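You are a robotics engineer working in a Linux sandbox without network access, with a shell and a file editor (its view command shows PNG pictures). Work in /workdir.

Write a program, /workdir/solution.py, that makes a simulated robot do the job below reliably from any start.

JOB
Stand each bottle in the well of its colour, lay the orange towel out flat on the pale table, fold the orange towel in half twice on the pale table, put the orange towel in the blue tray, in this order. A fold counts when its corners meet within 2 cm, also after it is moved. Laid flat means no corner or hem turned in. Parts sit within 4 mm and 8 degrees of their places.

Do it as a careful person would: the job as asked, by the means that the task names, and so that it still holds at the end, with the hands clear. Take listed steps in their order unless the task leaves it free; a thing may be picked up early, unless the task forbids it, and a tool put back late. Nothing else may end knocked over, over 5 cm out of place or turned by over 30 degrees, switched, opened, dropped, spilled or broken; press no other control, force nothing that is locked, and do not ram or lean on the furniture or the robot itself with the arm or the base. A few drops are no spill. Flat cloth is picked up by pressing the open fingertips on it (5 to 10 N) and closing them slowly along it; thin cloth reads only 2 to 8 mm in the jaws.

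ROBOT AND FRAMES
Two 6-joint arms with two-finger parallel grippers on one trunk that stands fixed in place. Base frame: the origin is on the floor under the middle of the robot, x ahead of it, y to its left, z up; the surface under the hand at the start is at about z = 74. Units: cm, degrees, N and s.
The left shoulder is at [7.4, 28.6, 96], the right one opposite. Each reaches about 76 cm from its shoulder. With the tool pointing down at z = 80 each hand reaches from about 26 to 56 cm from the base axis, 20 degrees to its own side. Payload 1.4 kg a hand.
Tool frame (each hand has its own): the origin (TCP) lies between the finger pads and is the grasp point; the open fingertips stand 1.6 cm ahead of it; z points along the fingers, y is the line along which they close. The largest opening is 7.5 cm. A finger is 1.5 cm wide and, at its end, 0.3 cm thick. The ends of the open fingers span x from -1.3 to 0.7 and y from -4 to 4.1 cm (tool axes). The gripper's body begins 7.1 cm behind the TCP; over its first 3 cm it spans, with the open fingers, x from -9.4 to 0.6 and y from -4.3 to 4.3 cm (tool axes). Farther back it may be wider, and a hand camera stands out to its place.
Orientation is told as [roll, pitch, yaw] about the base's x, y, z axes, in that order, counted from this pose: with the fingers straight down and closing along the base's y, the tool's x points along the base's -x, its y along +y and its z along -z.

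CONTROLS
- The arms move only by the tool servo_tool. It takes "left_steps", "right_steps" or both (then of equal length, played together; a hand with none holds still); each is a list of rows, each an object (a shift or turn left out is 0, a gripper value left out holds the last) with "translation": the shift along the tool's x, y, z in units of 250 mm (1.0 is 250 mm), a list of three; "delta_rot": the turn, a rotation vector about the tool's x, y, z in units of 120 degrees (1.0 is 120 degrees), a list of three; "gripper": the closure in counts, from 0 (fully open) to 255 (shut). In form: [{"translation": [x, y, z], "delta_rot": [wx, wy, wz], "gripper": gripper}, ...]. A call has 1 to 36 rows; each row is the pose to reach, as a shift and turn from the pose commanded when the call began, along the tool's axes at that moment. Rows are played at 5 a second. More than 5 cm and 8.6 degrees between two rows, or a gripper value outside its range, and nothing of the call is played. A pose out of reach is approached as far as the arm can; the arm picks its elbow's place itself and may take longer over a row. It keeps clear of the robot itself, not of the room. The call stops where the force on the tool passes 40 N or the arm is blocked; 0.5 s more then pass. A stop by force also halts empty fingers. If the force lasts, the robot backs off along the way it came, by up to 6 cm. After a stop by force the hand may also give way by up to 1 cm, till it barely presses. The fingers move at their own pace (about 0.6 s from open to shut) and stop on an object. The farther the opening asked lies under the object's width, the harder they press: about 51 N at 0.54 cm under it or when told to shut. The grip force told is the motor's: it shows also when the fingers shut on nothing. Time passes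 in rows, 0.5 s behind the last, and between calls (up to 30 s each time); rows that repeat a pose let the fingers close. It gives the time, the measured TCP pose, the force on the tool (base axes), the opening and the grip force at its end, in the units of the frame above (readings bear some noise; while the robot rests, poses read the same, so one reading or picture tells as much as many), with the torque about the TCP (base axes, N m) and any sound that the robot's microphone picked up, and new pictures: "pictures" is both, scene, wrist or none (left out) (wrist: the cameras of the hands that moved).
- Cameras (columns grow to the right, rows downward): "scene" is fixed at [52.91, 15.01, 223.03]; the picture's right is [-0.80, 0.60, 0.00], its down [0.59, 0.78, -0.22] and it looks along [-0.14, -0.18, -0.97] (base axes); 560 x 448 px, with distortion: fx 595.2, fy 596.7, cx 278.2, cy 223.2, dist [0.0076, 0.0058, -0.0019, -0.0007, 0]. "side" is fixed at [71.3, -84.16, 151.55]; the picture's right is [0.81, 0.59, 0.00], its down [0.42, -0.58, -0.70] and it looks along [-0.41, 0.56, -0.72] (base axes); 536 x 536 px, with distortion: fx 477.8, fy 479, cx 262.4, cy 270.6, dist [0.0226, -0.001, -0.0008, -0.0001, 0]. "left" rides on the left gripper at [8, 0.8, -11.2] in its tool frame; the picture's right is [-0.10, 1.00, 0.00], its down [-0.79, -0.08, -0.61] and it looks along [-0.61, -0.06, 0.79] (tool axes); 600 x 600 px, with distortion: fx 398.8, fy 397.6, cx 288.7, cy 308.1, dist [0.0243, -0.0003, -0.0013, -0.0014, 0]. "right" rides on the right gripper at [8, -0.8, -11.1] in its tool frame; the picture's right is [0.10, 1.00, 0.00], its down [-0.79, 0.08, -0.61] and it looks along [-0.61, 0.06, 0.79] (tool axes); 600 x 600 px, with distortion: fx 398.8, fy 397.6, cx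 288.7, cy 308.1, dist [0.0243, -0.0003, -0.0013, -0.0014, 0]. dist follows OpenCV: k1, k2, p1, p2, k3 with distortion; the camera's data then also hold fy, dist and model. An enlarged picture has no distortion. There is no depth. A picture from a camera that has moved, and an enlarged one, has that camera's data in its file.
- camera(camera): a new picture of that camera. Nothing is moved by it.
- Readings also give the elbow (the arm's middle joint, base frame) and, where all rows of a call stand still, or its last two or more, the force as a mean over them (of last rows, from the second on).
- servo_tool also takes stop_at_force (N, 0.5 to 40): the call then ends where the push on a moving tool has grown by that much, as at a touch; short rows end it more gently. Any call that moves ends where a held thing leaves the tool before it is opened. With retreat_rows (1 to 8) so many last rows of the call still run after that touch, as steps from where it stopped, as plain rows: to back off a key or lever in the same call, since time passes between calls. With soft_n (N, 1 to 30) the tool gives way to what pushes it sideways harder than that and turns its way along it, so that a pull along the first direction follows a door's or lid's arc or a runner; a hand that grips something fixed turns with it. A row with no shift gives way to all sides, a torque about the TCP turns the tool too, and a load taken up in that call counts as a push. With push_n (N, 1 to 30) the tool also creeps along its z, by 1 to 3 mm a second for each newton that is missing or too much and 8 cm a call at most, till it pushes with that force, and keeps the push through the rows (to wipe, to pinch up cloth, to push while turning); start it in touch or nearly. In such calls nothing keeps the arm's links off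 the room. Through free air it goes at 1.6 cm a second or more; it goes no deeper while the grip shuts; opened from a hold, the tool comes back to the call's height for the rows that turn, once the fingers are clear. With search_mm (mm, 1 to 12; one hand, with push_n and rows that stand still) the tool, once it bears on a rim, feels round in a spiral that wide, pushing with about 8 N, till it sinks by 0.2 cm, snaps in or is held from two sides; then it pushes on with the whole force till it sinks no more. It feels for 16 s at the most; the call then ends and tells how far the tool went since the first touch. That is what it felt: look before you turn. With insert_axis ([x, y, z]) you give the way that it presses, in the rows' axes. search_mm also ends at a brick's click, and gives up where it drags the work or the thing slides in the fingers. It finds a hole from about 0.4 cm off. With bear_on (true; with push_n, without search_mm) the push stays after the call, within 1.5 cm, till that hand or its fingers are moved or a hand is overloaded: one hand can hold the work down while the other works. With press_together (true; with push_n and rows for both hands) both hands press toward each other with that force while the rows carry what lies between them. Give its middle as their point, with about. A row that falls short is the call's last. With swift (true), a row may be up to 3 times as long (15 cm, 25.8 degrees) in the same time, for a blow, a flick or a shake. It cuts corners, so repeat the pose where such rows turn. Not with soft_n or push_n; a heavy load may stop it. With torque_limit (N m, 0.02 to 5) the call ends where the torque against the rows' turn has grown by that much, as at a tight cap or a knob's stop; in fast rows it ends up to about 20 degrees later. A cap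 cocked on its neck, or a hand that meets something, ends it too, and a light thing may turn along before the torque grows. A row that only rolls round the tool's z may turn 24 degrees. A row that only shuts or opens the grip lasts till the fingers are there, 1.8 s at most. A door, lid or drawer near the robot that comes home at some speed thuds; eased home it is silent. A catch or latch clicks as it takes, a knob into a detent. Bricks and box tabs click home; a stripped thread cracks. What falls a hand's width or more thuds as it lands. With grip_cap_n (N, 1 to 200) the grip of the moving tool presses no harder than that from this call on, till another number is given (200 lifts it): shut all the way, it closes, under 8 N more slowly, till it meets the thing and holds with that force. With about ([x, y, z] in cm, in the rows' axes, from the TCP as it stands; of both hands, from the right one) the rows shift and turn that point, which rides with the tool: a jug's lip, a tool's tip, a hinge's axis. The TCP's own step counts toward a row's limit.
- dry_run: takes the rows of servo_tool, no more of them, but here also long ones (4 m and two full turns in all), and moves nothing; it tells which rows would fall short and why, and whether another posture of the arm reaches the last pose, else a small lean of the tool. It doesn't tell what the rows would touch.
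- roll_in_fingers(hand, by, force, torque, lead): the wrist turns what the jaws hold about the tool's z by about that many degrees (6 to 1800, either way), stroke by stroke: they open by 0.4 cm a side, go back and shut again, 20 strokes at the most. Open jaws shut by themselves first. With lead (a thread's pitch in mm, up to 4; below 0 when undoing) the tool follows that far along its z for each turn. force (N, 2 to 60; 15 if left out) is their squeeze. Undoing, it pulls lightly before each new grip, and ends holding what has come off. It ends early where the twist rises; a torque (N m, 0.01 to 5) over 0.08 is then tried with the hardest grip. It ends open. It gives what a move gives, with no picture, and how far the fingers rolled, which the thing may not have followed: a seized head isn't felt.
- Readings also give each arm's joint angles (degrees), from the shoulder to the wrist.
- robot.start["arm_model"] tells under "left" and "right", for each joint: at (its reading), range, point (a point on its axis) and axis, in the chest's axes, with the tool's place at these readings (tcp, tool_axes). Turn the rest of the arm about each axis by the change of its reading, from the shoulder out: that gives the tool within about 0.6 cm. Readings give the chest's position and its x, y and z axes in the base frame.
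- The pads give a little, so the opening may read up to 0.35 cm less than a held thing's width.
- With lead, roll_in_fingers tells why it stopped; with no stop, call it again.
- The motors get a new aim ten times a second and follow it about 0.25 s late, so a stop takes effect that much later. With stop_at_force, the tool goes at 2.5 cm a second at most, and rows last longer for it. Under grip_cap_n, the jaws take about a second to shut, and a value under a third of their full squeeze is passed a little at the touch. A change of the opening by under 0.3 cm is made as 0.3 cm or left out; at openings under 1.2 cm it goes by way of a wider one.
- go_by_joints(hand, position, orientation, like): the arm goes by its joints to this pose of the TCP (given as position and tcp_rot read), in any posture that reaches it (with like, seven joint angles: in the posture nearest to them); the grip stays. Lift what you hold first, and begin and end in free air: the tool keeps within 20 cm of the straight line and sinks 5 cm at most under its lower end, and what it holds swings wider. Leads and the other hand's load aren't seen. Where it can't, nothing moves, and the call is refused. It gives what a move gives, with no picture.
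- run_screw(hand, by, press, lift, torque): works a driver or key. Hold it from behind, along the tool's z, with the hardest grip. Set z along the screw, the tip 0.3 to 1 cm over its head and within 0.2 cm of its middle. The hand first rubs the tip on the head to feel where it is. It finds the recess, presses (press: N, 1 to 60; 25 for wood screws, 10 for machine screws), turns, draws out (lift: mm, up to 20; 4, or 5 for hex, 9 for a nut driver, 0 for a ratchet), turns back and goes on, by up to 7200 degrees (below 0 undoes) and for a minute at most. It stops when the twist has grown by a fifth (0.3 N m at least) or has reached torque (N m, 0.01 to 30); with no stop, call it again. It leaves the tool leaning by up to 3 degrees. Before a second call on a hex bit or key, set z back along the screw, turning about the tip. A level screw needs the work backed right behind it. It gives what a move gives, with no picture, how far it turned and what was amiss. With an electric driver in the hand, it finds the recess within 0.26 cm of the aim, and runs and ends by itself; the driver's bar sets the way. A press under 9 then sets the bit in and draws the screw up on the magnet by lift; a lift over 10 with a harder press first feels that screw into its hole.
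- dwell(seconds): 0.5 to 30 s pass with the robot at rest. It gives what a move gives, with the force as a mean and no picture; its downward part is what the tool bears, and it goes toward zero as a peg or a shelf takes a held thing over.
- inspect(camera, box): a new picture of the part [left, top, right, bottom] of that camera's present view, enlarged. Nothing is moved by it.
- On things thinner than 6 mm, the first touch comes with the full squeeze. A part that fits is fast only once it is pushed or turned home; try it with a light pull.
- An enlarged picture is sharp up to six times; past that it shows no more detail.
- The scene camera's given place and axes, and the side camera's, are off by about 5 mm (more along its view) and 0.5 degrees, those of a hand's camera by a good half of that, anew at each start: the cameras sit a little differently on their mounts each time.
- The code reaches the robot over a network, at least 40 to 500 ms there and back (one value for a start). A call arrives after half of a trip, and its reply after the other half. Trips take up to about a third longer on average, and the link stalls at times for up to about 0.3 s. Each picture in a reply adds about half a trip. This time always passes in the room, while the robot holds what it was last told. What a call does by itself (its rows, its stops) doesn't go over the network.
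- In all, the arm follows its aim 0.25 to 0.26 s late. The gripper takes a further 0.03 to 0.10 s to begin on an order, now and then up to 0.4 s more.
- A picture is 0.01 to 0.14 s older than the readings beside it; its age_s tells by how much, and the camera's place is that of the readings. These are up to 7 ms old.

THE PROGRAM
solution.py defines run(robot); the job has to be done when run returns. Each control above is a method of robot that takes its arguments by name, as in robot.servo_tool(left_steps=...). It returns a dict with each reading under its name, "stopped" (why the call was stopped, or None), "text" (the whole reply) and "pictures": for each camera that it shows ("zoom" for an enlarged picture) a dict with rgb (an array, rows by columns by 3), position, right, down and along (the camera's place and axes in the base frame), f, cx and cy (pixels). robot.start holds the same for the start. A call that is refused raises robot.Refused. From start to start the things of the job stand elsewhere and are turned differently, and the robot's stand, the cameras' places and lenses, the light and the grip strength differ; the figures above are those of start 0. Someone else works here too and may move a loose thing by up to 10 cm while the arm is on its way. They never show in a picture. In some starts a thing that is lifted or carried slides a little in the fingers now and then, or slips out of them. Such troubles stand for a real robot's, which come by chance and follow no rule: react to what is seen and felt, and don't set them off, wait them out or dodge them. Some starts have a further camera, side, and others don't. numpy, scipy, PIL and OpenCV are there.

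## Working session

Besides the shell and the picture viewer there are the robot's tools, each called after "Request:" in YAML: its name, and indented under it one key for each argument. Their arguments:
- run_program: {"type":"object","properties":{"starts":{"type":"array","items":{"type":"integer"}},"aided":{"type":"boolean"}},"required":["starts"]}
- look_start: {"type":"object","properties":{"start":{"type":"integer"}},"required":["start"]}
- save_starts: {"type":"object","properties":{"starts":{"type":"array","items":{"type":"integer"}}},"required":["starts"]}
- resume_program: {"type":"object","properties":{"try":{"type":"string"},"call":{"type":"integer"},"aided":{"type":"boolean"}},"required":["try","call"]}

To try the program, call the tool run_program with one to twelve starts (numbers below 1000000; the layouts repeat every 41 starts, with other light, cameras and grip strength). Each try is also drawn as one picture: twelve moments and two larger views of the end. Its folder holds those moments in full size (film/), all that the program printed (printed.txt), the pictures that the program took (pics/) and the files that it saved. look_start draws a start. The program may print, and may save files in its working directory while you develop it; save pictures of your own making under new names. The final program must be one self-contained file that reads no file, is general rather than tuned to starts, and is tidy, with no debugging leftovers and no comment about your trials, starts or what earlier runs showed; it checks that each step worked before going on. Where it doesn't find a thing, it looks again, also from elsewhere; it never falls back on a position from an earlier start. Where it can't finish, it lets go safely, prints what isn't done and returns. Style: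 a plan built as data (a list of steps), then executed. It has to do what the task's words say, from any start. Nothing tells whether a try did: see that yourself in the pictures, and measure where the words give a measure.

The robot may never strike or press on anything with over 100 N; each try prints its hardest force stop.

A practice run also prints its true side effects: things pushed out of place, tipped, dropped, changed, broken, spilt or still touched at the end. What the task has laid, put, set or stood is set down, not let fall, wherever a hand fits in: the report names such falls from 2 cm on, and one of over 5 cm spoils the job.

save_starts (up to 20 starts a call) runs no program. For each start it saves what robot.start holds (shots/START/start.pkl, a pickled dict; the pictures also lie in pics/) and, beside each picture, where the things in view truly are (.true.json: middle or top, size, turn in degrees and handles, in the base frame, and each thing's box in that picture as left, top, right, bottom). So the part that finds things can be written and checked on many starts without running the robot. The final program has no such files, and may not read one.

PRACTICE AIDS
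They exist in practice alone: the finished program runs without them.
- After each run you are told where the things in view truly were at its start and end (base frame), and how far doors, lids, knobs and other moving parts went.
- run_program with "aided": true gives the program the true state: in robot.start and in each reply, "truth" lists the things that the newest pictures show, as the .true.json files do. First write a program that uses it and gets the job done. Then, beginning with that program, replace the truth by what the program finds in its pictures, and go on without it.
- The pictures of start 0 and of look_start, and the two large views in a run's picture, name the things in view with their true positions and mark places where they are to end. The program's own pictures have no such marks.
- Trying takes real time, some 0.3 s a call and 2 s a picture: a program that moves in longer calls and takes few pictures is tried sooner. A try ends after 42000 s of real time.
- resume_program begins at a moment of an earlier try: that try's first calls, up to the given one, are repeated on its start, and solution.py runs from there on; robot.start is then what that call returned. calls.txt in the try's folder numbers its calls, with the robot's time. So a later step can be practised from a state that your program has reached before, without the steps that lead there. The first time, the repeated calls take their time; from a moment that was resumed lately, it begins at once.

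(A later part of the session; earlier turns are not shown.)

Request:
run_program:
  starts: [0,1,4,5,8,18,22,27]
  aided: true

```text
start 0: the program ran to its end; ended at 49 s after 20 calls; force stops 0; side effects: none; picture: runs/004_start0/film.png
truly, at the start (base frame, cm): white bottle holder middle [39.1, 22.4, 76.3], turned -88.0 degrees; green treatment bottle middle [20.4, 13.5, 75.4], turned 95.0 degrees; blue treatment bottle middle [32.5, 32.6, 78.9], turned 27.0 degrees; yellow treatment bottle middle [28.9, 11.7, 78.9], turned -88.0 degrees; purple treatment bottle middle [28.6, 22.1, 78.9], turned -88.0 degrees; red treatment bottle middle [20.2, 16.4, 75.4], turned -82.0 degrees; orange towel middle [33.4, -22.4, 76.4], its own corners [[42.5, -24.1, 74.3], [39.5, -13.2, 74.3], [32.8, -9.0, 74.3], [20.2, -30.2, 74.5]], 28% lying open; pale table top [50.0, -29.2, 74.0], turned 90.0 degrees; towel tray top [32.7, -45.9, 74.4], turned -67.0 degrees; small project board middle [34.1, 22.2, 74.4], turned -88.0 degrees; blue tray middle [32.7, -45.9, 75.7], turned -67.0 degrees
truly, at the end (base frame, cm): white bottle holder middle [39.1, 22.4, 76.3], turned -88.0 degrees; green treatment bottle middle [20.4, 13.5, 75.4], turned 95.0 degrees; blue treatment bottle middle [32.5, 32.6, 78.9], turned 27.0 degrees; yellow treatment bottle middle [28.9, 11.7, 78.9], turned -88.0 degrees; purple treatment bottle middle [28.6, 22.1, 78.9], turned -88.0 degrees; red treatment bottle middle [20.2, 16.4, 75.4], turned -82.0 degrees; orange towel middle [33.4, -22.4, 76.4], its own corners [[42.5, -24.1, 74.3], [39.5, -13.2, 74.3], [32.8, -9.0, 74.3], [20.2, -30.2, 74.5]], 28% lying open; pale table top [50.0, -29.2, 74.0], turned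 90.0 degrees; towel tray top [32.7, -45.9, 74.4], turned -67.0 degrees; small project board middle [34.1, 22.2, 74.4], turned -88.0 degrees; blue tray middle [32.7, -45.9, 75.7], turned -67.0 degrees
51 0.0 q [40.6, 27.0, 0.0, 86.0, 64.4, 84.4, 7.0] None
13  right t 27.4 p [ 49.99 -28.56  89.57] err [-0.08 -0.06 -0.12] [-0.16 -0.24  0.09] F [5.5, -0.2, 0.3] w 7.51 0.0 q [-2.1, 50.5, 0.0, 51.5, 79.7, 90.6, 47.2] None
14  left t 31.5 p [44.3  19.59 91.49] err [ 0.11 -0.04 -0.17] [ 0.01  0.19 -0.01] F [2.1, -0.4, -0.2] w 7.51 0.0 q [23.4, 24.9, 0.0, 90.1, 53.5, 99.5, -42.8] None
14  right t 31.5 p [ 33.94 -29.93  90.99] err [-0.07 -0.03 -0.1 ] [-0.06 -0.11 -0.3 ] F [2.8, 0.4, 1.0] w 7.51 0.0 q [2.2, 1.5, 0.0, 118.1, 53.5, 80.1, -63.0] None
15  left t 35.2 p [48.   17.35 93.51] err [-0.01  0.01 -0.18] [ 0.32  0.12 -0.46] F [-1.6, 1.2, -1.0] w 7.51 0.1 q [9.7, 38.7, 0.0, 63.7, 71.9, 83.7, 54.8] None
15  right t 35.2 p [ 34.43 -22.08  95.77] err [-0.01  0.07 -0.05] [ 0.25 -0.02  0.13] F [2.6, 0.2, 0.7] w 7.51 0.0 q [15.4, -2.5, 0.0, 111.8, 52.4, 93.7, 15.3] None
16  left t 39.0 p [40.21 12.77 89.22] err [0.   0.17 0.07] [0.1  0.21 0.19] F [1.1, 0.4, -0.5] w 7.51 0.1 q [30.5, 7.6, 0.0, 121.4, 17.6, 91.8, -26.8] None
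16  right t 39.0 p [ 60.   -31.63  96.69] err [ 0.03 -0.04  0.05] [-0.07  0.03 -0.06] F [5.5, 0.6, 0.3] w 7.51 0.1 q [-1.2, 56.0, 0.0, 25.8, 72.2, 87.5, -16.3] None
17  left t 41.6 p [39.6  19.05 89.31] err [-0.01  0.03  0.07] [0.01 0.05 0.06] F [-1.7, 0.7, 0.7] w 7.51 0.1 q [17.7, 24.7, 0.0, 93.6, 56.3, 88.4, -3.4] None
17  right t 41.6 p [ 32.37 -31.89  94.03] err [ 0.29  0.22 -0.03] [ 0.25 -0.1   0.5 ] F [1.2, -0.3, 1.5] w 7.51 0.0 q [0.9, -14.9, 0.0, 127.8, 42.0, 95.0, -11.5] None
18  left t 43.6 p [55.23 18.24 94.44] err [-0.33 -0.07  0.02] [0.18 0.58 0.42] F [-4.7, 0.8, -0.8] w 7.51 0.0 q [14.3, 39.8, 0.0, 60.1, 55.7, 84.9, -30.9] None
18  right t 43.6 p [ 30.35 -22.28  93.78] err [-0.06  0.2  -0.08] [-0.05  0.01 -0.33] F [0.2, 0.1, 0.5] w 7.51 0.0 q [14.8, -5.5, 0.0, 118.6, 54.2, 81.7, -15.7] None
19  left t 46.7 p [29.19  4.91 94.76] err [ 0.11  0.24 -0.31] [ 0.   -0.05 -0.12] F [1.4, -1.1, 0.9] w 7.51 0.0 q [42.3, 24.6, 0.0, 82.1, 77.6, 92.6, 58.0] None
19  right t 46.7 p [ 32.91 -28.38  90.32] err [-0.03 -0.01  0.02] [-0.03 -0.21  0.11] F [1.1, 0.7, -0.4] w 7.51 0.1 q [-6.7, 8.7, 0.0, 114.0, 57.3, 83.4, 40.9] None
20  left t 49.1 p [29.44  4.45 90.63] err [-0.03  0.08 -0.1 ] [-0.06  0.21  0.14] F [1.8, -2.6, -0.2] w 7.51 0.0 q [41.3, 14.7, 0.0, 104.7, 51.5, 90.0, 57.9] None
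20  right t 49.1 p [ 58.16 -24.76  94.94] err [-0.37 -0.12 -0.1 ] [-0.16 -0.07  0.2 ] F [-3.2, -0.2, 0.0] w 7.51 0.0 q [-2.7, 33.7, 0.0, 76.1, 39.0, 76.8, 64.8] None

start 1: the program ran to its end; ended at 48 s after 20 calls; force stops 0; side effects: none; picture: runs/004_start1/film.png
truly, at the start (base frame, cm): white bottle holder middle [42.2, 18.8, 76.3], turned 99.0 degrees; green treatment bottle middle [22.5, 14.3, 75.4], turned -95.0 degrees; blue treatment bottle middle [33.1, 31.7, 78.9], turned -95.0 degrees; yellow treatment bottle middle [32.4, 14.5, 78.9], turned 77.0 degrees; purple treatment bottle middle [23.4, 23.0, 75.4], turned -79.0 degrees; red treatment bottle middle [32.7, 26.5, 78.9], turned -95.0 degrees; orange towel middle [45.4, -12.2, 76.6], its own corners [[54.3, -11.2, 74.3], [49.4, -0.2, 74.3], [42.5, 0.2, 75.2], [36.4, -21.6, 74.3]], 23% lying open; pale table top [55.0, -29.2, 74.0], turned 90.0 degrees; towel tray top [41.8, -51.8, 74.4], turned -81.0 degrees; small project board middle [37.7, 20.8, 74.4], turned -95.0 degrees
truly, at the end (base frame, cm): white bottle holder middle [42.2, 18.8, 76.3], turned 99.0 degrees; green treatment bottle middle [22.5, 14.3, 75.4], turned -95.0 degrees; blue treatment bottle middle [33.1, 31.7, 78.9], turned -95.0 degrees; yellow treatment bottle middle [32.4, 14.5, 78.9], turned 77.0 degrees; purple treatment bottle middle [23.4, 23.0, 75.4], turned -79.0 degrees; red treatment bottle middle [32.7, 26.5, 78.9], turned -95.0 degrees; orange towel middle [45.4, -12.2, 76.6], its own corners [[54.3, -11.2, 74.3], [49.4, -0.2, 74.3], [42.5, 0.2, 75.2], [36.4, -21.6, 74.3]], 23% lying open; pale table top [55.0, -29.2, 74.0], turned 90.0 degrees; towel tray top [41.8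, -51.8, 74.4], turned -81.0 degrees; small project board middle [37.7, 20.8, 74.4], turned -95.0 degrees; blue tray middle [41.8, -51.8, 75.7], turned -81.0 degrees
 1.0] w 7.5 0.1 q [40.8, 27.4, 0.0, 85.0, 65.1, 84.6, 7.3] None
13  right t 26.3 p [ 50.04 -28.56  89.72] err [-0.03 -0.06  0.03] [-0.15 -0.1  -0.01] F [-6.0, 0.7, -1.0] w 7.5 0.0 q [-2.1, 51.0, 0.0, 50.3, 80.5, 90.6, 47.4] None
14  left t 30.3 p [44.14 19.6  91.57] err [-0.05 -0.03 -0.09] [-0.26  0.29  0.28] F [-2.4, 0.0, -1.2] w 7.5 0.0 q [23.4, 24.6, 0.0, 90.5, 53.7, 99.3, -42.4] None
14  right t 30.3 p [ 34.06 -29.89  91.04] err [ 0.05  0.01 -0.05] [ 0.08 -0.06  0.02] F [2.6, 0.7, 0.3] w 7.5 0.1 q [2.3, 1.7, 0.0, 117.7, 53.7, 80.0, -63.2] None
15  left t 34.0 p [47.94 17.38 93.58] err [-0.07  0.04 -0.11] [ 0.39  0.05 -0.26] F [-2.2, 0.5, -0.8] w 7.5 0.0 q [9.7, 38.4, 0.0, 64.1, 71.8, 83.9, 55.0] None
15  right t 34.0 p [ 34.48 -22.14  95.78] err [ 0.04  0.01 -0.04] [0.06 0.08 0.07] F [1.9, 0.7, 0.3] w 7.5 0.0 q [15.3, -2.3, 0.0, 111.5, 52.6, 93.8, 15.2] None
16  left t 37.6 p [40.22 12.64 89.07] err [ 0.01  0.04 -0.08] [-0.16  0.07  0.39] F [2.2, -1.0, 0.7] w 7.5 0.0 q [30.7, 7.8, 0.0, 121.7, 16.9, 92.0, -26.5] None
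16  right t 37.6 p [ 60.   -31.65  96.74] err [ 0.03 -0.06  0.1 ] [-0.15 -0.31 -0.25] F [-5.4, 1.6, -2.3] w 7.5 0.1 q [-1.2, 55.0, 0.0, 27.6, 71.1, 87.6, -16.3] None
17  left t 40.1 p [39.63 19.12 89.19] err [ 0.02  0.1  -0.05] [ 0.01  0.05 -0.24] F [-2.5, 1.3, -0.3] w 7.5 0.0 q [17.6, 24.7, 0.0, 93.9, 56.0, 88.3, -3.8] None
17  right t 40.1 p [ 32.24 -32.17  94.14] err [ 0.16 -0.06  0.08] [-0.04 -0.06  0.38] F [2.2, 0.4, 0.9] w 7.5 0.0 q [0.5, -15.1, 0.0, 127.8, 42.4, 95.1, -11.8] None
18  left t 42.0 p [55.37 18.39 94.4 ] err [-0.19  0.08 -0.02] [0.2  0.11 0.38] F [1.8, -1.2, 0.6] w 7.5 0.1 q [14.1, 39.5, 0.0, 60.7, 54.9, 84.9, -31.2] None
18  right t 42.0 p [ 30.38 -22.5   93.86] err [-0.03 -0.02 -0.  ] [-0.02 -0.22 -0.35] F [-1.9, -0.5, -0.5] w 7.5 0.1 q [14.3, -5.8, 0.0, 118.7, 54.2, 81.5, -16.3] None
19  left t 45.0 p [29.2   4.73 95.  ] err [ 0.12  0.06 -0.07] [ 0.12 -0.12 -0.12] F [2.9, -2.4, 0.4] w 7.5 0.0 q [42.5, 24.9, 0.0, 81.1, 78.4, 92.7, 58.2] None
19  right t 45.0 p [ 32.88 -28.34  90.35] err [-0.06  0.03  0.05] [-0.03 -0.35  0.3 ] F [1.4, 0.9, 0.5] w 7.5 0.1 q [-6.7, 8.6, 0.0, 114.1, 57.2, 83.4, 40.9] None
20  left t 47.3 p [29.51  4.41 90.7 ] err [ 0.04  0.04 -0.03] [0.06 0.14 0.15] F [3.6, -1.6, 0.8] w 7.5 0.1 q [41.3, 14.7, 0.0, 104.5, 51.6, 90.1, 57.9] None
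20  right t 47.3 p [ 58.56 -24.65  95.12] err [ 0.03 -0.01  0.08] [-0.29 -0.02  0.1 ] F [-4.8, 0.0, -0.4] w 7.5 0.0 q [-2.5, 34.6, 0.0, 74.2, 40.1, 77.0, 65.0] None

start 4: the program ran to its end; ended at 44 s after 20 calls; force stops 0; side effects: none; picture: runs/004_start4/film.png
truly, at the start (base frame, cm): white bottle holder middle [44.4, 22.1, 76.3], turned -88.0 degrees; green treatment bottle middle [30.7, 33.8, 78.9], turned -176.0 degrees; blue treatment bottle middle [37.3, 33.7, 78.9], turned 178.0 degrees; yellow treatment bottle middle [25.8, 12.1, 75.4], turned -90.0 degrees; purple treatment bottle middle [25.0, 21.0, 75.4], turned -89.0 degrees; red treatment bottle middle [38.7, 18.8, 78.9], turned 2.0 degrees; orange towel middle [48.8, -18.5, 76.2], its own corners [[57.8, -18.0, 74.3], [49.9, -8.6, 74.3], [44.1, -5.4, 75.5], [37.6, -28.9, 74.5]], 30% lying open; pale table top [55.0, -29.2, 74.0], turned 90.0 degrees; towel tray top [39.5, -53.4, 74.4], turned -112.0 degrees; small project board middle [39.4, 22.0, 74.4], turned -88.0 degrees
truly, at the end (base frame, cm): white bottle holder middle [44.4, 22.1, 76.3], turned -88.0 degrees; green treatment bottle middle [30.7, 33.8, 78.9], turned -176.0 degrees; blue treatment bottle middle [37.3, 33.7, 78.9], turned 178.0 degrees; yellow treatment bottle middle [25.8, 12.1, 75.4], turned -90.0 degrees; purple treatment bottle middle [25.0, 21.0, 75.4], turned -89.0 degrees; red treatment bottle middle [38.7, 18.8, 78.9], turned 2.0 degrees; orange towel middle [48.8, -18.5, 76.2], its own corners [[57.8, -18.0, 74.3], [49.9, -8.6, 74.3], [44.1, -5.4, 75.5], [37.6, -28.9, 74.5]], 30% lying open; pale table top [55.0, -29.2, 74.0], turned 90.0 degrees; towel tray top [39.5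, -53.4, 74.4], turned -112.0 degrees; small project board middle [39.4, 22.0, 74.4], turned -88.0 degrees; blue tray middle [39.5, -53.4, 75.7], turned -112.0 degrees
, -0.3] w 7.5 0.0 q [40.4, 27.2, 0.0, 85.6, 64.7, 84.5, 6.9] None
13  right t 23.9 p [ 50.03 -28.55  89.68] err [-0.04 -0.05 -0.01] [-0.35 -0.01  0.09] F [-4.7, 0.3, -1.1] w 7.5 0.0 q [-2.0, 51.0, 0.0, 50.4, 80.5, 90.9, 47.4] None
14  left t 27.6 p [44.09 19.53 91.63] err [-0.1  -0.1  -0.03] [-0.26  0.06  0.29] F [2.8, -0.5, 0.3] w 7.5 0.1 q [23.6, 24.3, 0.0, 90.7, 53.4, 99.4, -42.3] None
14  right t 27.6 p [ 34.03 -29.9   91.07] err [ 0.02 -0.   -0.02] [-0.2   0.06 -0.18] F [2.4, -0.6, -0.7] w 7.5 0.1 q [2.4, 1.8, 0.0, 117.6, 53.8, 80.2, -63.0] None
15  left t 31.1 p [48.03 17.3  93.57] err [ 0.02 -0.04 -0.12] [ 0.25  0.05 -0.15] F [-0.8, 0.6, -0.6] w 7.5 0.1 q [9.7, 38.7, 0.0, 63.6, 72.0, 83.8, 55.1] None
15  right t 31.1 p [ 34.51 -22.15  95.69] err [ 0.07  0.   -0.13] [-0.04 -0.02  0.34] F [-0.8, 0.0, -1.5] w 7.5 0.0 q [15.4, -2.2, 0.0, 111.6, 52.4, 93.9, 15.0] None
16  left t 34.8 p [40.27 12.7  89.13] err [ 0.06  0.1  -0.02] [ 0.18 -0.15  0.18] F [2.1, -1.3, 0.0] w 7.5 0.0 q [30.7, 7.8, 0.0, 121.6, 17.0, 92.1, -26.8] None
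16  right t 34.8 p [ 60.14 -31.55  96.55] err [ 0.17  0.04 -0.09] [-0.18  0.1  -0.11] F [3.4, 0.6, -0.4] w 7.5 0.0 q [-1.1, 57.3, 0.0, 23.6, 73.2, 87.6, -16.3] None
17  left t 37.2 p [39.63 19.1  89.31] err [0.02 0.08 0.07] [-0.   -0.26  0.07] F [-3.2, -0.5, -0.4] w 7.5 0.1 q [17.7, 24.5, 0.0, 93.9, 55.9, 88.5, -3.4] None
17  right t 37.2 p [ 32.12 -32.21  94.02] err [ 0.04 -0.1  -0.04] [0.07 0.27 0.26] F [1.2, -1.1, 1.3] w 7.5 0.1 q [0.3, -15.1, 0.0, 127.9, 42.5, 95.0, -11.9] None
18  left t 38.9 p [55.6  18.51 94.37] err [ 0.04  0.2  -0.05] [0.26 0.04 0.32] F [-5.7, 1.2, -3.1] w 7.5 0.1 q [14.0, 39.9, 0.0, 60.2, 55.0, 84.9, -31.3] None
18  right t 38.9 p [ 30.4  -22.51  93.8 ] err [-0.01 -0.03 -0.06] [-0.21 -0.1  -0.08] F [-1.2, 0.1, -2.0] w 7.5 0.0 q [14.4, -5.5, 0.0, 118.6, 54.2, 81.7, -16.4] None
19  left t 41.6 p [29.21  4.84 94.99] err [ 0.13  0.17 -0.08] [ 0.1  -0.03 -0.02] F [2.7, -2.3, 0.2] w 7.5 0.1 q [42.3, 24.8, 0.0, 81.4, 78.3, 92.6, 58.2] None
19  right t 41.6 p [ 33.   -28.37  90.33] err [ 0.06 -0.    0.03] [-0.03 -0.35  0.4 ] F [-0.6, 1.2, 1.0] w 7.5 0.0 q [-6.7, 8.7, 0.0, 113.9, 57.2, 83.4, 40.7] None
20  left t 43.8 p [29.45  4.43 90.79] err [-0.02  0.06  0.06] [0.06 0.14 0.15] F [2.5, -1.6, 0.0] w 7.5 0.0 q [41.3, 14.6, 0.0, 104.5, 51.7, 90.1, 57.9] None
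20  right t 43.8 p [ 58.63 -24.38  95.12] err [0.1  0.26 0.08] [-0.07 -0.03  0.  ] F [-3.4, 0.1, 0.2] w 7.5 0.1 q [-2.2, 34.7, 0.0, 74.0, 40.0, 77.1, 65.4] None

start 5: the program ran to its end; ended at 52 s after 20 calls; force stops 0; side effects: none; picture: runs/004_start5/film.png
truly, at the start (base frame, cm): white bottle holder middle [46.7, 17.2, 76.3], turned 84.0 degrees; green treatment bottle middle [37.3, 15.7, 78.9], turned -4.0 degrees; blue treatment bottle middle [29.0, 34.2, 78.9], turned 99.0 degrees; yellow treatment bottle middle [23.8, 18.9, 75.4], turned 87.0 degrees; purple treatment bottle middle [32.3, 5.8, 75.4], turned 1.0 degrees; red treatment bottle middle [22.9, 27.0, 75.4], turned -88.0 degrees; orange towel middle [43.9, -14.3, 76.3], its own corners [[53.4, -16.0, 74.3], [47.9, -5.4, 74.3], [41.7, -1.5, 74.3], [32.6, -25.2, 74.4]], 29% lying open; pale table top [55.0, -29.2, 74.0], turned 90.0 degrees; towel tray top [40.7, -42.1, 74.4], turned -84.0 degrees; small project board middle [38.2, 22.9, 74.4], turned -89.0 degrees; blue tray middle [40.7, -42.1, 75.7], turned -84.0 degrees
truly, at the end (base frame, cm): white bottle holder middle [46.7, 17.2, 76.3], turned 84.0 degrees; green treatment bottle middle [37.3, 15.7, 78.9], turned -4.0 degrees; blue treatment bottle middle [29.0, 34.2, 78.9], turned 99.0 degrees; yellow treatment bottle middle [23.8, 18.9, 75.4], turned 87.0 degrees; purple treatment bottle middle [32.3, 5.8, 75.4], turned 1.0 degrees; red treatment bottle middle [22.9, 27.0, 75.4], turned -88.0 degrees; orange towel middle [43.9, -14.3, 76.3], its own corners [[53.4, -16.0, 74.3], [47.9, -5.4, 74.3], [41.7, -1.5, 74.3], [32.6, -25.2, 74.4]], 29% lying open; pale table top [55.0, -29.2, 74.0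], turned 90.0 degrees; towel tray top [40.7, -42.1, 74.4], turned -84.0 degrees; small project board middle [38.2, 22.9, 74.4], turned -89.0 degrees; blue tray middle [40.7, -42.1, 75.7], turned -84.0 degrees
27.2, 0.0, 85.5, 64.7, 84.5, 7.3] None
13  right t 28.9 p [ 50.1  -28.53  89.7 ] err [ 0.03 -0.03  0.01] [-0.34  0.13  0.09] F [-3.3, 0.2, -0.3] w 7.52 0.1 q [-2.0, 51.5, 0.0, 49.5, 81.0, 90.8, 47.4] None
14  left t 33.0 p [44.12 19.61 91.62] err [-0.07 -0.02 -0.04] [-0.18 -0.12 -0.  ] F [-2.7, 0.1, -1.0] w 7.52 0.2 q [23.5, 24.2, 0.0, 90.9, 53.2, 99.5, -42.6] None
14  right t 33.0 p [ 34.14 -30.02  91.01] err [ 0.13 -0.12 -0.08] [-0.21  0.28 -0.34] F [2.3, -0.2, -0.1] w 7.52 0.2 q [2.1, 2.2, 0.0, 117.3, 53.9, 80.3, -63.0] None
15  left t 37.0 p [48.04 17.42 93.61] err [ 0.03  0.08 -0.08] [ 0.11  0.05 -0.15] F [4.0, 0.0, 0.3] w 7.52 0.1 q [9.5, 38.6, 0.0, 63.7, 71.9, 83.6, 55.0] None
15  right t 37.0 p [ 34.46 -22.19  95.89] err [ 0.02 -0.04  0.07] [ 0.06 -0.02  0.27] F [-2.2, -0.7, -0.6] w 7.52 0.1 q [15.3, -2.4, 0.0, 111.4, 52.7, 93.9, 15.0] None
16  left t 40.8 p [40.24 12.65 89.11] err [ 0.03  0.05 -0.04] [-0.03  0.24  0.24] F [0.7, -0.4, 1.3] w 7.52 0.2 q [30.7, 7.9, 0.0, 121.4, 17.4, 91.9, -26.6] None
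16  right t 40.8 p [ 59.96 -31.69  96.68] err [-0.01 -0.1   0.04] [-0.01  0.15 -0.42] F [-4.4, 0.1, -0.8] w 7.52 0.1 q [-1.3, 56.3, 0.0, 25.3, 72.6, 87.5, -16.1] None
17  left t 43.5 p [39.59 19.09 89.29] err [-0.02  0.07  0.05] [-0.06 -0.13 -0.04] F [-4.5, 0.8, -0.5] w 7.52 0.0 q [17.7, 24.5, 0.0, 94.0, 56.0, 88.4, -3.5] None
17  right t 43.5 p [ 32.11 -32.14  94.09] err [ 0.03 -0.03  0.03] [ 0.07 -0.14  0.22] F [1.0, -0.7, -0.3] w 7.52 0.0 q [0.4, -15.5, 0.0, 128.1, 42.3, 95.0, -11.7] None
18  left t 45.7 p [55.53 18.43 94.44] err [-0.03  0.12  0.02] [0.26 0.04 0.12] F [-4.6, 1.0, -1.3] w 7.52 0.0 q [14.0, 39.8, 0.0, 60.2, 55.1, 84.8, -31.4] None
18  right t 45.7 p [ 30.4  -22.52  93.91] err [-0.01 -0.04  0.05] [ 0.19 -0.2  -0.3 ] F [-1.3, -0.3, -1.4] w 7.52 0.0 q [14.2, -5.8, 0.0, 118.7, 54.2, 81.3, -16.3] None
19  left t 49.0 p [29.18  4.73 95.05] err [ 0.1   0.06 -0.02] [ 0.15 -0.22 -0.02] F [2.7, -1.7, 1.2] w 7.52 0.1 q [42.6, 24.7, 0.0, 81.2, 78.3, 92.8, 58.4] None
19  right t 49.0 p [ 32.88 -28.33  90.29] err [-0.06  0.04 -0.01] [ 0.05 -0.    0.01] F [2.4, 0.2, -0.5] w 7.52 0.1 q [-6.7, 8.8, 0.0, 114.0, 57.4, 83.4, 41.1] None
20  left t 51.5 p [29.48  4.41 90.74] err [0.01 0.04 0.01] [ 0.08 -0.27 -0.06] F [2.1, -1.6, 0.6] w 7.52 0.1 q [41.5, 14.5, 0.0, 104.7, 51.4, 90.4, 57.8] None
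20  right t 51.5 p [ 58.47 -24.63  95.02] err [-0.06  0.01 -0.02] [-0.2   0.02 -0.  ] F [-5.9, 0.1, -0.9] w 7.52 0.0 q [-2.4, 34.4, 0.0, 74.7, 39.8, 77.1, 65.1] None

start 8: the program ran to its end; ended at 44 s after 20 calls; force stops 0; side effects: none; picture: runs/004_start8/film.png
truly, at the start (base frame, cm): white bottle holder middle [43.4, 14.4, 76.3], turned -99.0 degrees; green treatment bottle middle [36.2, 22.9, 78.9], turned 105.0 degrees; blue treatment bottle middle [37.6, 31.4, 78.9], turned -88.0 degrees; yellow treatment bottle middle [29.0, 16.8, 78.9], turned -7.0 degrees; purple treatment bottle middle [23.5, 23.7, 75.4], turned 92.0 degrees; red treatment bottle middle [35.4, 15.6, 78.9], turned -86.0 degrees; orange towel middle [44.4, -10.0, 76.3], its own corners [[53.4, -10.1, 74.3], [48.8, 0.3, 74.3], [39.0, 0.8, 79.1], [34.8, -20.7, 74.4]], 28% lying open; pale table top [55.0, -29.2, 74.0], turned 90.0 degrees; towel tray top [39.1, -41.8, 74.4], turned -73.0 degrees; small project board middle [37.0, 21.6, 74.4], turned -96.0 degrees; blue tray middle [39.1, -41.8, 75.7], turned -73.0 degrees
truly, at the end (base frame, cm): white bottle holder middle [43.4, 14.4, 76.3], turned -99.0 degrees; green treatment bottle middle [36.2, 22.9, 78.9], turned 105.0 degrees; blue treatment bottle middle [37.6, 31.4, 78.9], turned -88.0 degrees; yellow treatment bottle middle [29.0, 16.8, 78.9], turned -7.0 degrees; purple treatment bottle middle [23.5, 23.7, 75.4], turned 92.0 degrees; red treatment bottle middle [35.4, 15.6, 78.9], turned -86.0 degrees; orange towel middle [44.4, -10.0, 76.3], its own corners [[53.4, -10.1, 74.3], [48.8, 0.3, 74.3], [39.0, 0.8, 79.1], [34.8, -20.7, 74.4]], 28% lying open; pale table top [55.0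, -29.2, 74.0], turned 90.0 degrees; towel tray top [39.1, -41.8, 74.4], turned -73.0 degrees; small project board middle [37.0, 21.6, 74.4], turned -96.0 degrees; blue tray middle [39.1, -41.8, 75.7], turned -73.0 degrees
.1, -1.5, 0.3] w 7.5 0.0 q [41.0, 27.4, 0.0, 85.1, 64.8, 84.6, 7.6] None
13  right t 24.1 p [ 50.12 -28.44  89.63] err [ 0.05  0.06 -0.06] [-0.07 -0.03 -0.01] F [-5.6, -0.3, -0.7] w 7.5 0.1 q [-2.0, 51.4, 0.0, 49.8, 80.7, 90.6, 47.5] None
14  left t 27.9 p [44.13 19.61 91.59] err [-0.06 -0.02 -0.07] [0.09 0.01 0.1 ] F [2.4, -2.1, -1.0] w 7.5 0.1 q [23.6, 24.5, 0.0, 90.7, 53.4, 99.7, -42.5] None
14  right t 27.9 p [ 34.06 -29.96  91.05] err [ 0.05 -0.06 -0.04] [-0.15 -0.07 -0.2 ] F [2.9, 0.7, 0.0] w 7.5 0.1 q [2.2, 1.8, 0.0, 117.7, 53.7, 80.2, -63.1] None
15  left t 31.4 p [47.97 17.35 93.69] err [-0.04  0.01 -0.  ] [0.11 0.05 0.05] F [5.5, -1.1, -0.1] w 7.5 0.0 q [9.6, 38.4, 0.0, 63.9, 71.9, 83.6, 55.3] None
15  right t 31.4 p [ 34.51 -22.18  95.9 ] err [ 0.07 -0.03  0.08] [0.35 0.18 0.07] F [2.7, 0.0, -0.1] w 7.5 0.1 q [15.1, -2.2, 0.0, 111.2, 52.9, 93.5, 15.1] None
16  left t 34.7 p [40.31 12.67 89.14] err [ 0.1   0.07 -0.01] [0.32 0.23 0.44] F [-1.7, 0.9, 0.0] w 7.5 0.0 q [30.8, 8.1, 0.0, 121.1, 17.5, 92.3, -26.5] None
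16  right t 34.7 p [ 59.84 -31.57  96.58] err [-0.13  0.02 -0.06] [-0.24 -0.02 -0.15] F [-5.7, 0.8, -1.0] w 7.5 0.0 q [-1.1, 54.2, 0.0, 29.5, 70.3, 87.6, -16.3] None
17  left t 37.0 p [39.67 19.1  89.32] err [0.06 0.08 0.08] [ 0.07 -0.07 -0.33] F [-1.3, 1.7, -0.7] w 7.5 0.0 q [17.7, 24.7, 0.0, 93.6, 56.2, 88.5, -3.8] None
17  right t 37.0 p [ 32.19 -31.93  94.2 ] err [0.11 0.18 0.14] [ 0.14 -0.02  0.36] F [2.0, -0.7, 0.9] w 7.5 0.0 q [0.9, -15.3, 0.0, 127.6, 42.7, 95.1, -11.4] None
18  left t 38.8 p [55.52 18.27 94.5 ] err [-0.04 -0.04  0.08] [0.15 0.31 0.3 ] F [-2.2, 0.9, -1.4] w 7.5 0.0 q [14.2, 40.3, 0.0, 59.1, 55.9, 84.7, -31.1] None
18  right t 38.8 p [ 30.29 -22.47  93.99] err [-0.12  0.01  0.13] [-0.13 -0.05 -0.05] F [-0.3, -0.1, -0.4] w 7.5 0.0 q [14.5, -5.7, 0.0, 118.4, 54.7, 81.5, -16.4] None
19  left t 41.6 p [28.99  4.57 94.84] err [-0.09 -0.1  -0.23] [ 0.17  0.1  -0.22] F [2.3, -2.3, 0.8] w 7.5 0.1 q [42.8, 25.0, 0.0, 81.4, 78.1, 92.5, 58.4] None
19  right t 41.6 p [ 32.92 -28.32  90.36] err [-0.02  0.05  0.06] [-0.03 -0.21  0.21] F [-0.8, 0.0, 0.9] w 7.5 0.0 q [-6.7, 8.7, 0.0, 113.9, 57.4, 83.4, 40.9] None
20  left t 43.7 p [29.43  4.41 90.63] err [-0.04  0.04 -0.1 ] [0.28 0.1  0.17] F [1.2, -2.3, 1.0] w 7.5 0.0 q [41.5, 14.8, 0.0, 104.6, 51.7, 90.3, 58.1] None
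20  right t 43.7 p [ 58.47 -24.67  95.05] err [-0.06 -0.03  0.01] [-0.12 -0.16  0.2 ] F [-4.4, -0.5, -0.5] w 7.5 0.2 q [-2.6, 34.4, 0.0, 74.7, 39.7, 76.8, 64.9] None

start 18: the program ran to its end; ended at 54 s after 20 calls; force stops 0; side effects: none; picture: runs/004_start18/film.png
truly, at the start (base frame, cm): white bottle holder middle [35.8, 23.0, 76.3], turned 87.0 degrees; green treatment bottle middle [19.3, 13.7, 75.4], turned 92.0 degrees; blue treatment bottle middle [22.1, 35.2, 75.4], turned 6.0 degrees; yellow treatment bottle middle [27.0, 4.9, 78.9], turned -140.0 degrees; purple treatment bottle middle [26.7, 24.6, 78.9], turned 30.0 degrees; red treatment bottle middle [28.4, 10.5, 78.9], turned 60.0 degrees; orange towel middle [40.0, -17.4, 76.2], its own corners [[49.5, -16.5, 74.3], [41.9, -6.8, 74.3], [33.6, -4.4, 74.3], [30.3, -27.2, 74.4]], 31% lying open; pale table top [50.0, -34.2, 74.0], turned 90.0 degrees; towel tray top [40.9, -53.8, 74.4], turned -99.0 degrees; small project board middle [32.7, 17.7, 74.4], turned -88.0 degrees; blue tray middle [40.9, -53.8, 75.7], turned -99.0 degrees
truly, at the end (base frame, cm): white bottle holder middle [35.8, 23.0, 76.3], turned 87.0 degrees; green treatment bottle middle [19.3, 13.7, 75.4], turned 92.0 degrees; blue treatment bottle middle [22.1, 35.2, 75.4], turned 6.0 degrees; yellow treatment bottle middle [27.0, 4.9, 78.9], turned -140.0 degrees; purple treatment bottle middle [26.7, 24.6, 78.9], turned 30.0 degrees; red treatment bottle middle [28.4, 10.5, 78.9], turned 60.0 degrees; orange towel middle [40.0, -17.4, 76.2], its own corners [[49.5, -16.5, 74.3], [41.9, -6.8, 74.3], [33.6, -4.4, 74.3], [30.3, -27.2, 74.4]], 31% lying open; pale table top [50.0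, -34.2, 74.0], turned 90.0 degrees; towel tray top [40.9, -53.8, 74.4], turned -99.0 degrees; small project board middle [32.7, 17.7, 74.4], turned -88.0 degrees; blue tray middle [40.9, -53.8, 75.7], turned -99.0 degrees
.5] w 7.5 0.0 q [40.5, 27.3, 0.0, 85.5, 65.0, 84.2, 7.0] None
13  right t 30.7 p [ 50.21 -28.34  89.92] err [0.14 0.16 0.23] [-0.07 -0.03  0.09] F [-5.3, 0.1, -1.1] w 7.5 0.0 q [-1.8, 51.8, 0.0, 48.4, 81.7, 90.6, 47.6] None
14  left t 34.9 p [44.02 19.56 91.56] err [-0.17 -0.07 -0.1 ] [-0.12  0.24 -0.01] F [1.6, -0.2, -0.5] w 7.5 0.1 q [23.6, 24.3, 0.0, 90.9, 53.4, 99.4, -42.6] None
14  right t 34.9 p [ 34.18 -29.83  91.02] err [ 0.17  0.07 -0.07] [-0.16  0.15 -0.06] F [2.0, -0.3, 0.8] w 7.5 0.0 q [2.5, 2.3, 0.0, 117.2, 53.9, 80.3, -63.0] None
15  left t 39.0 p [47.96 17.28 93.67] err [-0.05 -0.06 -0.02] [ 0.39  0.19 -0.26] F [5.0, -0.6, 1.1] w 7.5 0.1 q [9.9, 38.7, 0.0, 63.4, 72.3, 83.9, 55.2] None
15  right t 39.0 p [ 34.42 -22.28  95.68] err [-0.02 -0.13 -0.14] [ 0.15 -0.02  0.1 ] F [0.3, 0.7, -0.7] w 7.5 0.1 q [15.1, -2.5, 0.0, 112.0, 52.2, 93.8, 15.0] None
16  left t 42.8 p [40.1  12.61 89.09] err [-0.11  0.01 -0.06] [0.14 0.13 0.14] F [3.1, -1.3, -1.0] w 7.5 0.0 q [30.9, 7.7, 0.0, 121.7, 17.2, 92.2, -26.5] None
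16  right t 42.8 p [ 60.06 -31.52  96.6 ] err [ 0.09  0.07 -0.04] [-0.12 -0.09 -0.21] F [-6.0, 0.1, -0.3] w 7.5 0.2 q [-1.1, 56.1, 0.0, 25.9, 72.0, 87.6, -16.1] None
17  left t 45.7 p [39.73 19.06 89.37] err [0.12 0.04 0.13] [ 0.33  0.04 -0.01] F [-3.0, 0.3, -0.2] w 7.5 0.0 q [17.8, 25.0, 0.0, 93.1, 56.6, 88.7, -3.4] None
17  right t 45.7 p [ 32.06 -32.02  94.01] err [-0.02  0.09 -0.05] [ 0.16 -0.12  0.26] F [1.9, -0.4, 0.3] w 7.5 0.0 q [0.7, -15.5, 0.0, 128.3, 42.2, 95.0, -11.5] None
18  left t 48.1 p [55.23 18.19 94.31] err [-0.33 -0.12 -0.11] [ 0.18 -0.03 -0.08] F [5.0, -2.2, 0.4] w 7.5 0.0 q [14.3, 39.0, 0.0, 61.8, 54.2, 84.8, -31.4] None
18  right t 48.1 p [ 30.26 -22.75  94.05] err [-0.15 -0.27  0.19] [-0.02 -0.22  0.05] F [-0.9, -1.5, -0.1] w 7.5 0.1 q [13.8, -6.2, 0.0, 118.7, 54.8, 81.3, -17.1] None
19  left t 51.3 p [29.27  4.45 95.13] err [ 0.19 -0.22  0.06] [ 0.08 -0.34 -0.22] F [2.7, -1.7, 0.7] w 7.5 0.0 q [42.8, 25.2, 0.0, 80.3, 78.6, 92.8, 58.4] None
19  right t 51.3 p [ 32.8  -28.42  90.29] err [-0.14 -0.05 -0.01] [ 0.04 -0.29  0.1 ] F [2.2, -0.8, 0.0] w 7.5 0.1 q [-6.9, 8.5, 0.0, 114.3, 57.2, 83.3, 40.8] None
20  left t 54.0 p [29.4   4.35 90.69] err [-0.07 -0.02 -0.04] [0.19 0.07 0.16] F [0.5, -1.5, 0.3] w 7.5 0.1 q [41.6, 14.7, 0.0, 104.6, 51.6, 90.3, 58.1] None
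20  right t 54.0 p [ 58.37 -24.91  95.12] err [-0.16 -0.27  0.08] [-0.25  0.11  0.09] F [-5.2, -0.4, -0.5] w 7.5 0.1 q [-2.8, 34.3, 0.0, 74.5, 40.2, 76.9, 64.6] None

start 22: the program ran to its end; ended at 47 s after 20 calls; force stops 0; side effects: none; picture: runs/004_start22/film.png
truly, at the start (base frame, cm): white bottle holder middle [39.7, 33.8, 76.3], turned 101.0 degrees; green treatment bottle middle [32.6, 8.0, 78.9], turned -40.0 degrees; blue treatment bottle middle [30.3, 32.9, 78.9], turned 127.0 degrees; yellow treatment bottle middle [30.7, 22.9, 78.9], turned 11.0 degrees; purple treatment bottle middle [42.0, 14.0, 78.9], turned -60.0 degrees; red treatment bottle middle [23.6, 14.7, 75.4], turned 90.0 degrees; orange towel middle [42.7, -13.0, 76.3], its own corners [[52.0, -13.4, 74.3], [46.7, -2.8, 74.3], [36.7, -0.6, 77.9], [33.2, -24.0, 74.3]], 27% lying open; pale table top [55.0, -29.2, 74.0], turned 90.0 degrees; towel tray top [44.6, -51.5, 74.4], turned -110.0 degrees; small project board middle [37.1, 20.6, 74.4], turned -90.0 degrees; blue tray middle [44.6, -51.5, 75.7], turned -110.0 degrees
truly, at the end (base frame, cm): white bottle holder middle [39.7, 33.8, 76.3], turned 101.0 degrees; green treatment bottle middle [32.6, 8.0, 78.9], turned -40.0 degrees; blue treatment bottle middle [30.3, 32.9, 78.9], turned 127.0 degrees; yellow treatment bottle middle [30.7, 22.9, 78.9], turned 11.0 degrees; purple treatment bottle middle [42.0, 14.0, 78.9], turned -60.0 degrees; red treatment bottle middle [23.6, 14.7, 75.4], turned 90.0 degrees; orange towel middle [42.7, -13.0, 76.3], its own corners [[52.0, -13.4, 74.3], [46.7, -2.8, 74.3], [36.7, -0.6, 77.9], [33.2, -24.0, 74.3]], 27% lying open; pale table top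 [55.0, -29.2, 74.0], turned 90.0 degrees; towel tray top [44.6, -51.5, 74.4], turned -110.0 degrees; small project board middle [37.1, 20.6, 74.4], turned -90.0 degrees; blue tray middle [44.6, -51.5, 75.7], turned -110.0 degrees
4, 1.2, -0.1] w 7.5 0.2 q [40.9, 26.8, 0.0, 86.5, 64.4, 84.5, 7.4] None
13  right t 26.2 p [ 50.08 -28.57  89.67] err [ 0.01 -0.07 -0.02] [-0.24 -0.44  0.19] F [-1.0, 0.0, 0.2] w 7.5 0.1 q [-2.1, 50.5, 0.0, 51.3, 79.7, 90.7, 47.3] None
14  left t 30.1 p [44.12 19.65 91.65] err [-0.07  0.02 -0.01] [-0.04  0.06 -0.  ] F [-2.8, 1.1, -0.8] w 7.5 0.0 q [23.5, 24.3, 0.0, 90.7, 53.5, 99.6, -42.6] None
14  right t 30.1 p [ 34.07 -30.05  91.11] err [ 0.06 -0.15  0.02] [-0.21  0.28 -0.14] F [0.2, 0.4, 1.0] w 7.5 0.1 q [2.1, 2.1, 0.0, 117.2, 54.2, 80.3, -63.3] None
15  left t 33.8 p [48.02 17.32 93.71] err [ 0.01 -0.02  0.02] [ 0.25 -0.09 -0.05] F [5.1, -1.1, 1.3] w 7.5 0.0 q [9.7, 38.5, 0.0, 63.6, 72.0, 83.8, 55.2] None
15  right t 33.8 p [ 34.39 -22.13  95.85] err [-0.05  0.02  0.03] [0.06 0.18 0.17] F [1.0, -0.1, 0.4] w 7.5 0.1 q [15.4, -2.3, 0.0, 111.4, 52.9, 93.8, 15.2] None
16  left t 37.3 p [40.32 12.81 89.1 ] err [ 0.11  0.21 -0.05] [-0.16  0.27  0.29] F [1.8, -1.9, 0.1] w 7.5 0.1 q [30.3, 7.8, 0.0, 121.5, 17.2, 91.6, -26.8] None
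16  right t 37.3 p [ 60.24 -31.44  96.72] err [0.27 0.15 0.08] [-0.32 -0.99  0.07] F [-3.5, 1.0, -1.4] w 7.5 0.1 q [-0.9, 54.3, 0.0, 29.3, 69.4, 87.7, -16.4] None
17  left t 39.9 p [39.71 19.01 89.32] err [ 0.1  -0.01  0.08] [ 0.07 -0.07 -0.03] F [-2.6, 0.7, -0.6] w 7.5 0.1 q [17.8, 24.8, 0.0, 93.4, 56.2, 88.5, -3.4] None
17  right t 39.9 p [ 31.83 -32.05  93.94] err [-0.25  0.06 -0.12] [0.23 0.41 0.24] F [1.6, 1.0, 0.7] w 7.5 0.0 q [0.6, -15.6, 0.0, 128.5, 42.6, 95.0, -11.5] None
18  left t 41.8 p [55.56 18.15 94.22] err [-0.   -0.16 -0.2 ] [ 0.17 -0.16  0.16] F [-5.5, 0.7, -2.1] w 7.5 0.1 q [14.4, 39.9, 0.0, 60.6, 54.4, 84.9, -31.1] None
18  right t 41.8 p [ 30.48 -22.42  93.92] err [0.07 0.06 0.06] [-0.21 -0.09 -0.28] F [-2.5, -0.8, -0.2] w 7.5 0.0 q [14.5, -5.4, 0.0, 118.2, 54.4, 81.7, -16.2] None
19  left t 44.7 p [29.05  4.55 94.88] err [-0.03 -0.12 -0.19] [ 0.41 -0.04 -0.12] F [0.9, -1.1, 0.5] w 7.5 0.1 q [42.9, 25.2, 0.0, 81.0, 78.4, 92.8, 58.6] None
19  right t 44.7 p [ 32.97 -28.34  90.45] err [0.03 0.03 0.15] [ 0.04 -0.29  0.4 ] F [-0.7, 0.8, 0.9] w 7.5 0.1 q [-6.7, 8.7, 0.0, 113.7, 57.6, 83.4, 40.8] None
20  left t 47.0 p [29.39  4.46 90.69] err [-0.08  0.09 -0.04] [0.09 0.04 0.25] F [1.0, -1.7, -0.4] w 7.5 0.0 q [41.4, 14.5, 0.0, 104.8, 51.5, 90.2, 58.0] None
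20  right t 47.0 p [ 58.4  -24.7   95.41] err [-0.13 -0.06  0.37] [-0.34 -0.15  0.1 ] F [1.0, -0.2, 0.9] w 7.5 0.1 q [-2.5, 34.1, 0.0, 74.3, 40.3, 77.0, 64.9] None

start 27: the program ran to its end; ended at 54 s after 20 calls; force stops 0; side effects: none; picture: runs/004_start27/film.png
truly, at the start (base frame, cm): white bottle holder middle [44.4, 26.0, 76.3], turned -80.0 degrees; green treatment bottle middle [29.1, 31.2, 78.9], turned 153.0 degrees; blue treatment bottle middle [33.4, 50.6, 75.4], turned 0.0 degrees; yellow treatment bottle middle [31.9, 25.5, 78.9], turned 109.0 degrees; purple treatment bottle middle [23.8, 46.1, 75.4], turned 82.0 degrees; red treatment bottle middle [36.5, 35.4, 78.9], turned -89.0 degrees; orange towel middle [41.8, -8.2, 76.1], its own corners [[51.3, -9.9, 74.3], [45.9, 0.8, 74.3], [40.3, 4.2, 76.9], [29.7, -17.6, 74.4]], 29% lying open; pale table top [55.0, -19.2, 74.0], turned 90.0 degrees; towel tray top [37.2, -36.5, 74.4], turned -114.0 degrees; small project board middle [37.5, 32.0, 74.4], turned -90.0 degrees; blue tray middle [37.2, -36.5, 75.7], turned -114.0 degrees
truly, at the end (base frame, cm): white bottle holder middle [44.4, 26.0, 76.3], turned -80.0 degrees; green treatment bottle middle [29.1, 31.2, 78.9], turned 153.0 degrees; blue treatment bottle middle [33.4, 50.6, 75.4], turned 0.0 degrees; yellow treatment bottle middle [31.9, 25.5, 78.9], turned 109.0 degrees; purple treatment bottle middle [23.8, 46.1, 75.4], turned 82.0 degrees; red treatment bottle middle [36.5, 35.4, 78.9], turned -89.0 degrees; orange towel middle [41.8, -8.2, 76.1], its own corners [[51.3, -9.9, 74.3], [45.9, 0.8, 74.3], [40.3, 4.2, 76.9], [29.7, -17.6, 74.4]], 29% lying open; pale table top [55.0, -19.2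, 74.0], turned 90.0 degrees; towel tray top [37.2, -36.5, 74.4], turned -114.0 degrees; blue tray middle [37.2, -36.5, 75.7], turned -114.0 degrees; small project board middle [37.5, 32.0, 74.4], turned -90.0 degrees
49 0.1 q [40.7, 27.5, 0.0, 85.2, 65.0, 84.6, 7.3] None
13  right t 30.3 p [ 49.97 -28.69  89.78] err [-0.1  -0.19  0.09] [-0.29 -0.08 -0.01] F [-2.7, 0.6, -1.5] w 7.49 0.1 q [-2.2, 50.8, 0.0, 50.6, 80.5, 90.8, 47.3] None
14  left t 34.5 p [44.18 19.59 91.54] err [-0.01 -0.04 -0.12] [-0.17  0.33  0.09] F [1.3, -1.3, 1.2] w 7.49 0.0 q [23.5, 24.7, 0.0, 90.4, 53.6, 99.4, -42.6] None
14  right t 34.5 p [ 34.09 -29.96  90.99] err [ 0.08 -0.06 -0.1 ] [ 0.06  0.16 -0.34] F [3.2, 0.6, -0.7] w 7.49 0.1 q [2.1, 2.1, 0.0, 117.5, 53.8, 80.1, -63.1] None
15  left t 38.5 p [47.97 17.38 93.67] err [-0.04  0.04 -0.02] [ 0.11  0.05 -0.25] F [3.0, -1.2, 0.4] w 7.49 0.2 q [9.6, 38.4, 0.0, 63.9, 71.9, 83.6, 54.9] None
15  right t 38.5 p [ 34.49 -22.14  95.87] err [0.05 0.01 0.05] [0.16 0.18 0.1 ] F [-1.7, -0.5, -1.8] w 7.49 0.0 q [15.3, -2.2, 0.0, 111.2, 52.9, 93.7, 15.2] None
16  left t 42.4 p [40.22 12.63 89.18] err [0.01 0.03 0.03] [ 0.01 -0.04  0.29] F [2.5, -1.8, -0.5] w 7.49 0.0 q [30.8, 7.7, 0.0, 121.6, 17.1, 92.2, -26.5] None
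16  right t 42.4 p [ 59.88 -31.78  97.04] err [-0.09 -0.19  0.4 ] [-0.01 -0.47 -0.31] F [-1.4, 0.4, 0.7] w 7.49 0.0 q [-1.4, 54.3, 0.0, 28.4, 70.9, 87.5, -16.3] None
17  left t 45.2 p [39.63 19.11 89.26] err [0.02 0.09 0.02] [-0.06 -0.13  0.06] F [-4.5, 1.4, -1.8] w 7.49 0.1 q [17.6, 24.5, 0.0, 93.9, 55.9, 88.4, -3.4] None
17  right t 45.2 p [ 32.31 -32.25  94.14] err [ 0.23 -0.14  0.08] [-0.02 -0.16  0.08] F [1.3, -0.9, 0.6] w 7.49 0.1 q [0.3, -15.1, 0.0, 127.7, 42.3, 95.1, -11.8] None
18  left t 47.6 p [55.38 18.24 94.58] err [-0.18 -0.07  0.16] [ 0.05 -0.03  0.18] F [-5.4, 1.4, -1.4] w 7.49 0.2 q [14.2, 39.4, 0.0, 60.6, 55.0, 84.7, -31.1] None
18  right t 47.6 p [ 30.46 -22.65  93.94] err [ 0.05 -0.17  0.08] [-0.13 -0.04 -0.35] F [2.2, 0.6, 0.4] w 7.49 0.1 q [13.9, -5.5, 0.0, 118.3, 54.5, 81.5, -16.6] None
19  left t 50.8 p [29.16  4.84 95.1 ] err [0.08 0.17 0.03] [ 0.29  0.03 -0.42] F [3.3, -3.0, 0.6] w 7.49 0.0 q [42.5, 24.9, 0.0, 81.0, 78.6, 92.7, 57.9] None
19  right t 50.8 p [ 32.97 -28.36  90.27] err [ 0.03  0.01 -0.03] [-0.1  -0.28  0.11] F [-2.3, 0.9, 0.0] w 7.49 0.1 q [-6.7, 8.8, 0.0, 113.9, 57.2, 83.5, 41.0] None
20  left t 53.4 p [29.49  4.42 90.55] err [ 0.02  0.05 -0.18] [0.47 0.16 0.19] F [1.2, -1.7, -0.2] w 7.49 0.0 q [41.5, 15.0, 0.0, 104.4, 51.8, 90.4, 58.0] None
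20  right t 53.4 p [ 58.56 -24.84  95.06] err [ 0.03 -0.2   0.02] [-0.11  0.06 -0.  ] F [-4.9, 0.3, -0.5] w 7.49 0.0 q [-2.7, 34.6, 0.0, 74.3, 40.0, 76.8, 64.9] None
```

```bash
cd /workdir
cat > dev/c1.py <<'E'
from common import *
def loadtr(s,run='004'):
    TR=pickle.load(open(f'/workdir/runs/{run}_start{s}/tr.pkl','rb'))
    for r in TR:
        for p in r[3].values(): p['rgb']=cv2.imdecode(p['rgb'],1)
    return TR
def project(p,P):
    d=(P-p['position'])@np.array([p['right'],p['down'],p['along']]).T
    z=np.maximum(d[...,2],1e-3);x=d[...,0]/z;y=d[...,1]/z
    x=np.clip(x,-2,2);y=np.clip(y,-2,2)
    k1,k2,p1,p2,k3=p.get('dist',np.zeros(5));r=x*x+y*y;g=1+k1*r+k2*r*r
    return np.stack([p['f']*(x*g+2*p1*x*y+p2*(r+2*x*x))+p['cx'],p.get('fy',p['f'])*(y*g+p1*(r+2*y*y)+2*p2*x*y)+p['cy']],-1)
def ortho(p,x0,x1,y0,y1,res=.1,z=74):
    X,Y=np.meshgrid(np.arange(x1,x0,-res),np.arange(y1,y0,-res),indexing='ij')
    uv=project(p,np.stack([X,Y,X*0+z],-1)).astype(np.float32)
    return cv2.remap(p['rgb'],uv,None,cv2.INTER_LINEAR)
def hp(im):
    g=np.log(im.astype(np.float32).mean(2)+5)
    g=cv2.GaussianBlur(g,(0,0),1.2)-cv2.GaussianBlur(g,(0,0),6)
    return np.repeat(np.clip(128+g*2500,0,255).astype(np.uint8)[...,None],3,2)
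if __name__=='__main__':
    ims=[]
    for s in (0,22):
        TR=loadtr(s)
        a=[ortho(TR[4][3]['zoom'],45,85,-35,5),ortho(TR[-1][3]['right'],45,85,-35,5)]
        ims+=a+[hp(i) for i in a]
    montage(ims,4,'/workdir/viz/a.jpg')
    print(TR[7][2][:3])
E
cd dev; python3 c1.py
```

```text
[{'name': 'white bottle holder', 'centre': [39.7, 33.8, 76.3], 'size': [24.4, 5.6, 2.8], 'yaw': 101.0, 'tilt': 4, 'foot_top_z': [74.0, 78.6]}, {'name': 'green treatment bottle', 'centre': [32.6, 8.0, 78.9], 'size': [2.9, 2.9, 8.0], 'yaw': -40.0, 'tilt': 0, 'foot_top_z': [74.9, 82.9]}, {'name': 'blue treatment bottle', 'centre': [30.3, 32.9, 78.9], 'size': [2.9, 2.9, 8.0], 'yaw': 127.0, 'tilt': 0, 'foot_top_z': [74.9, 82.9]}]
```

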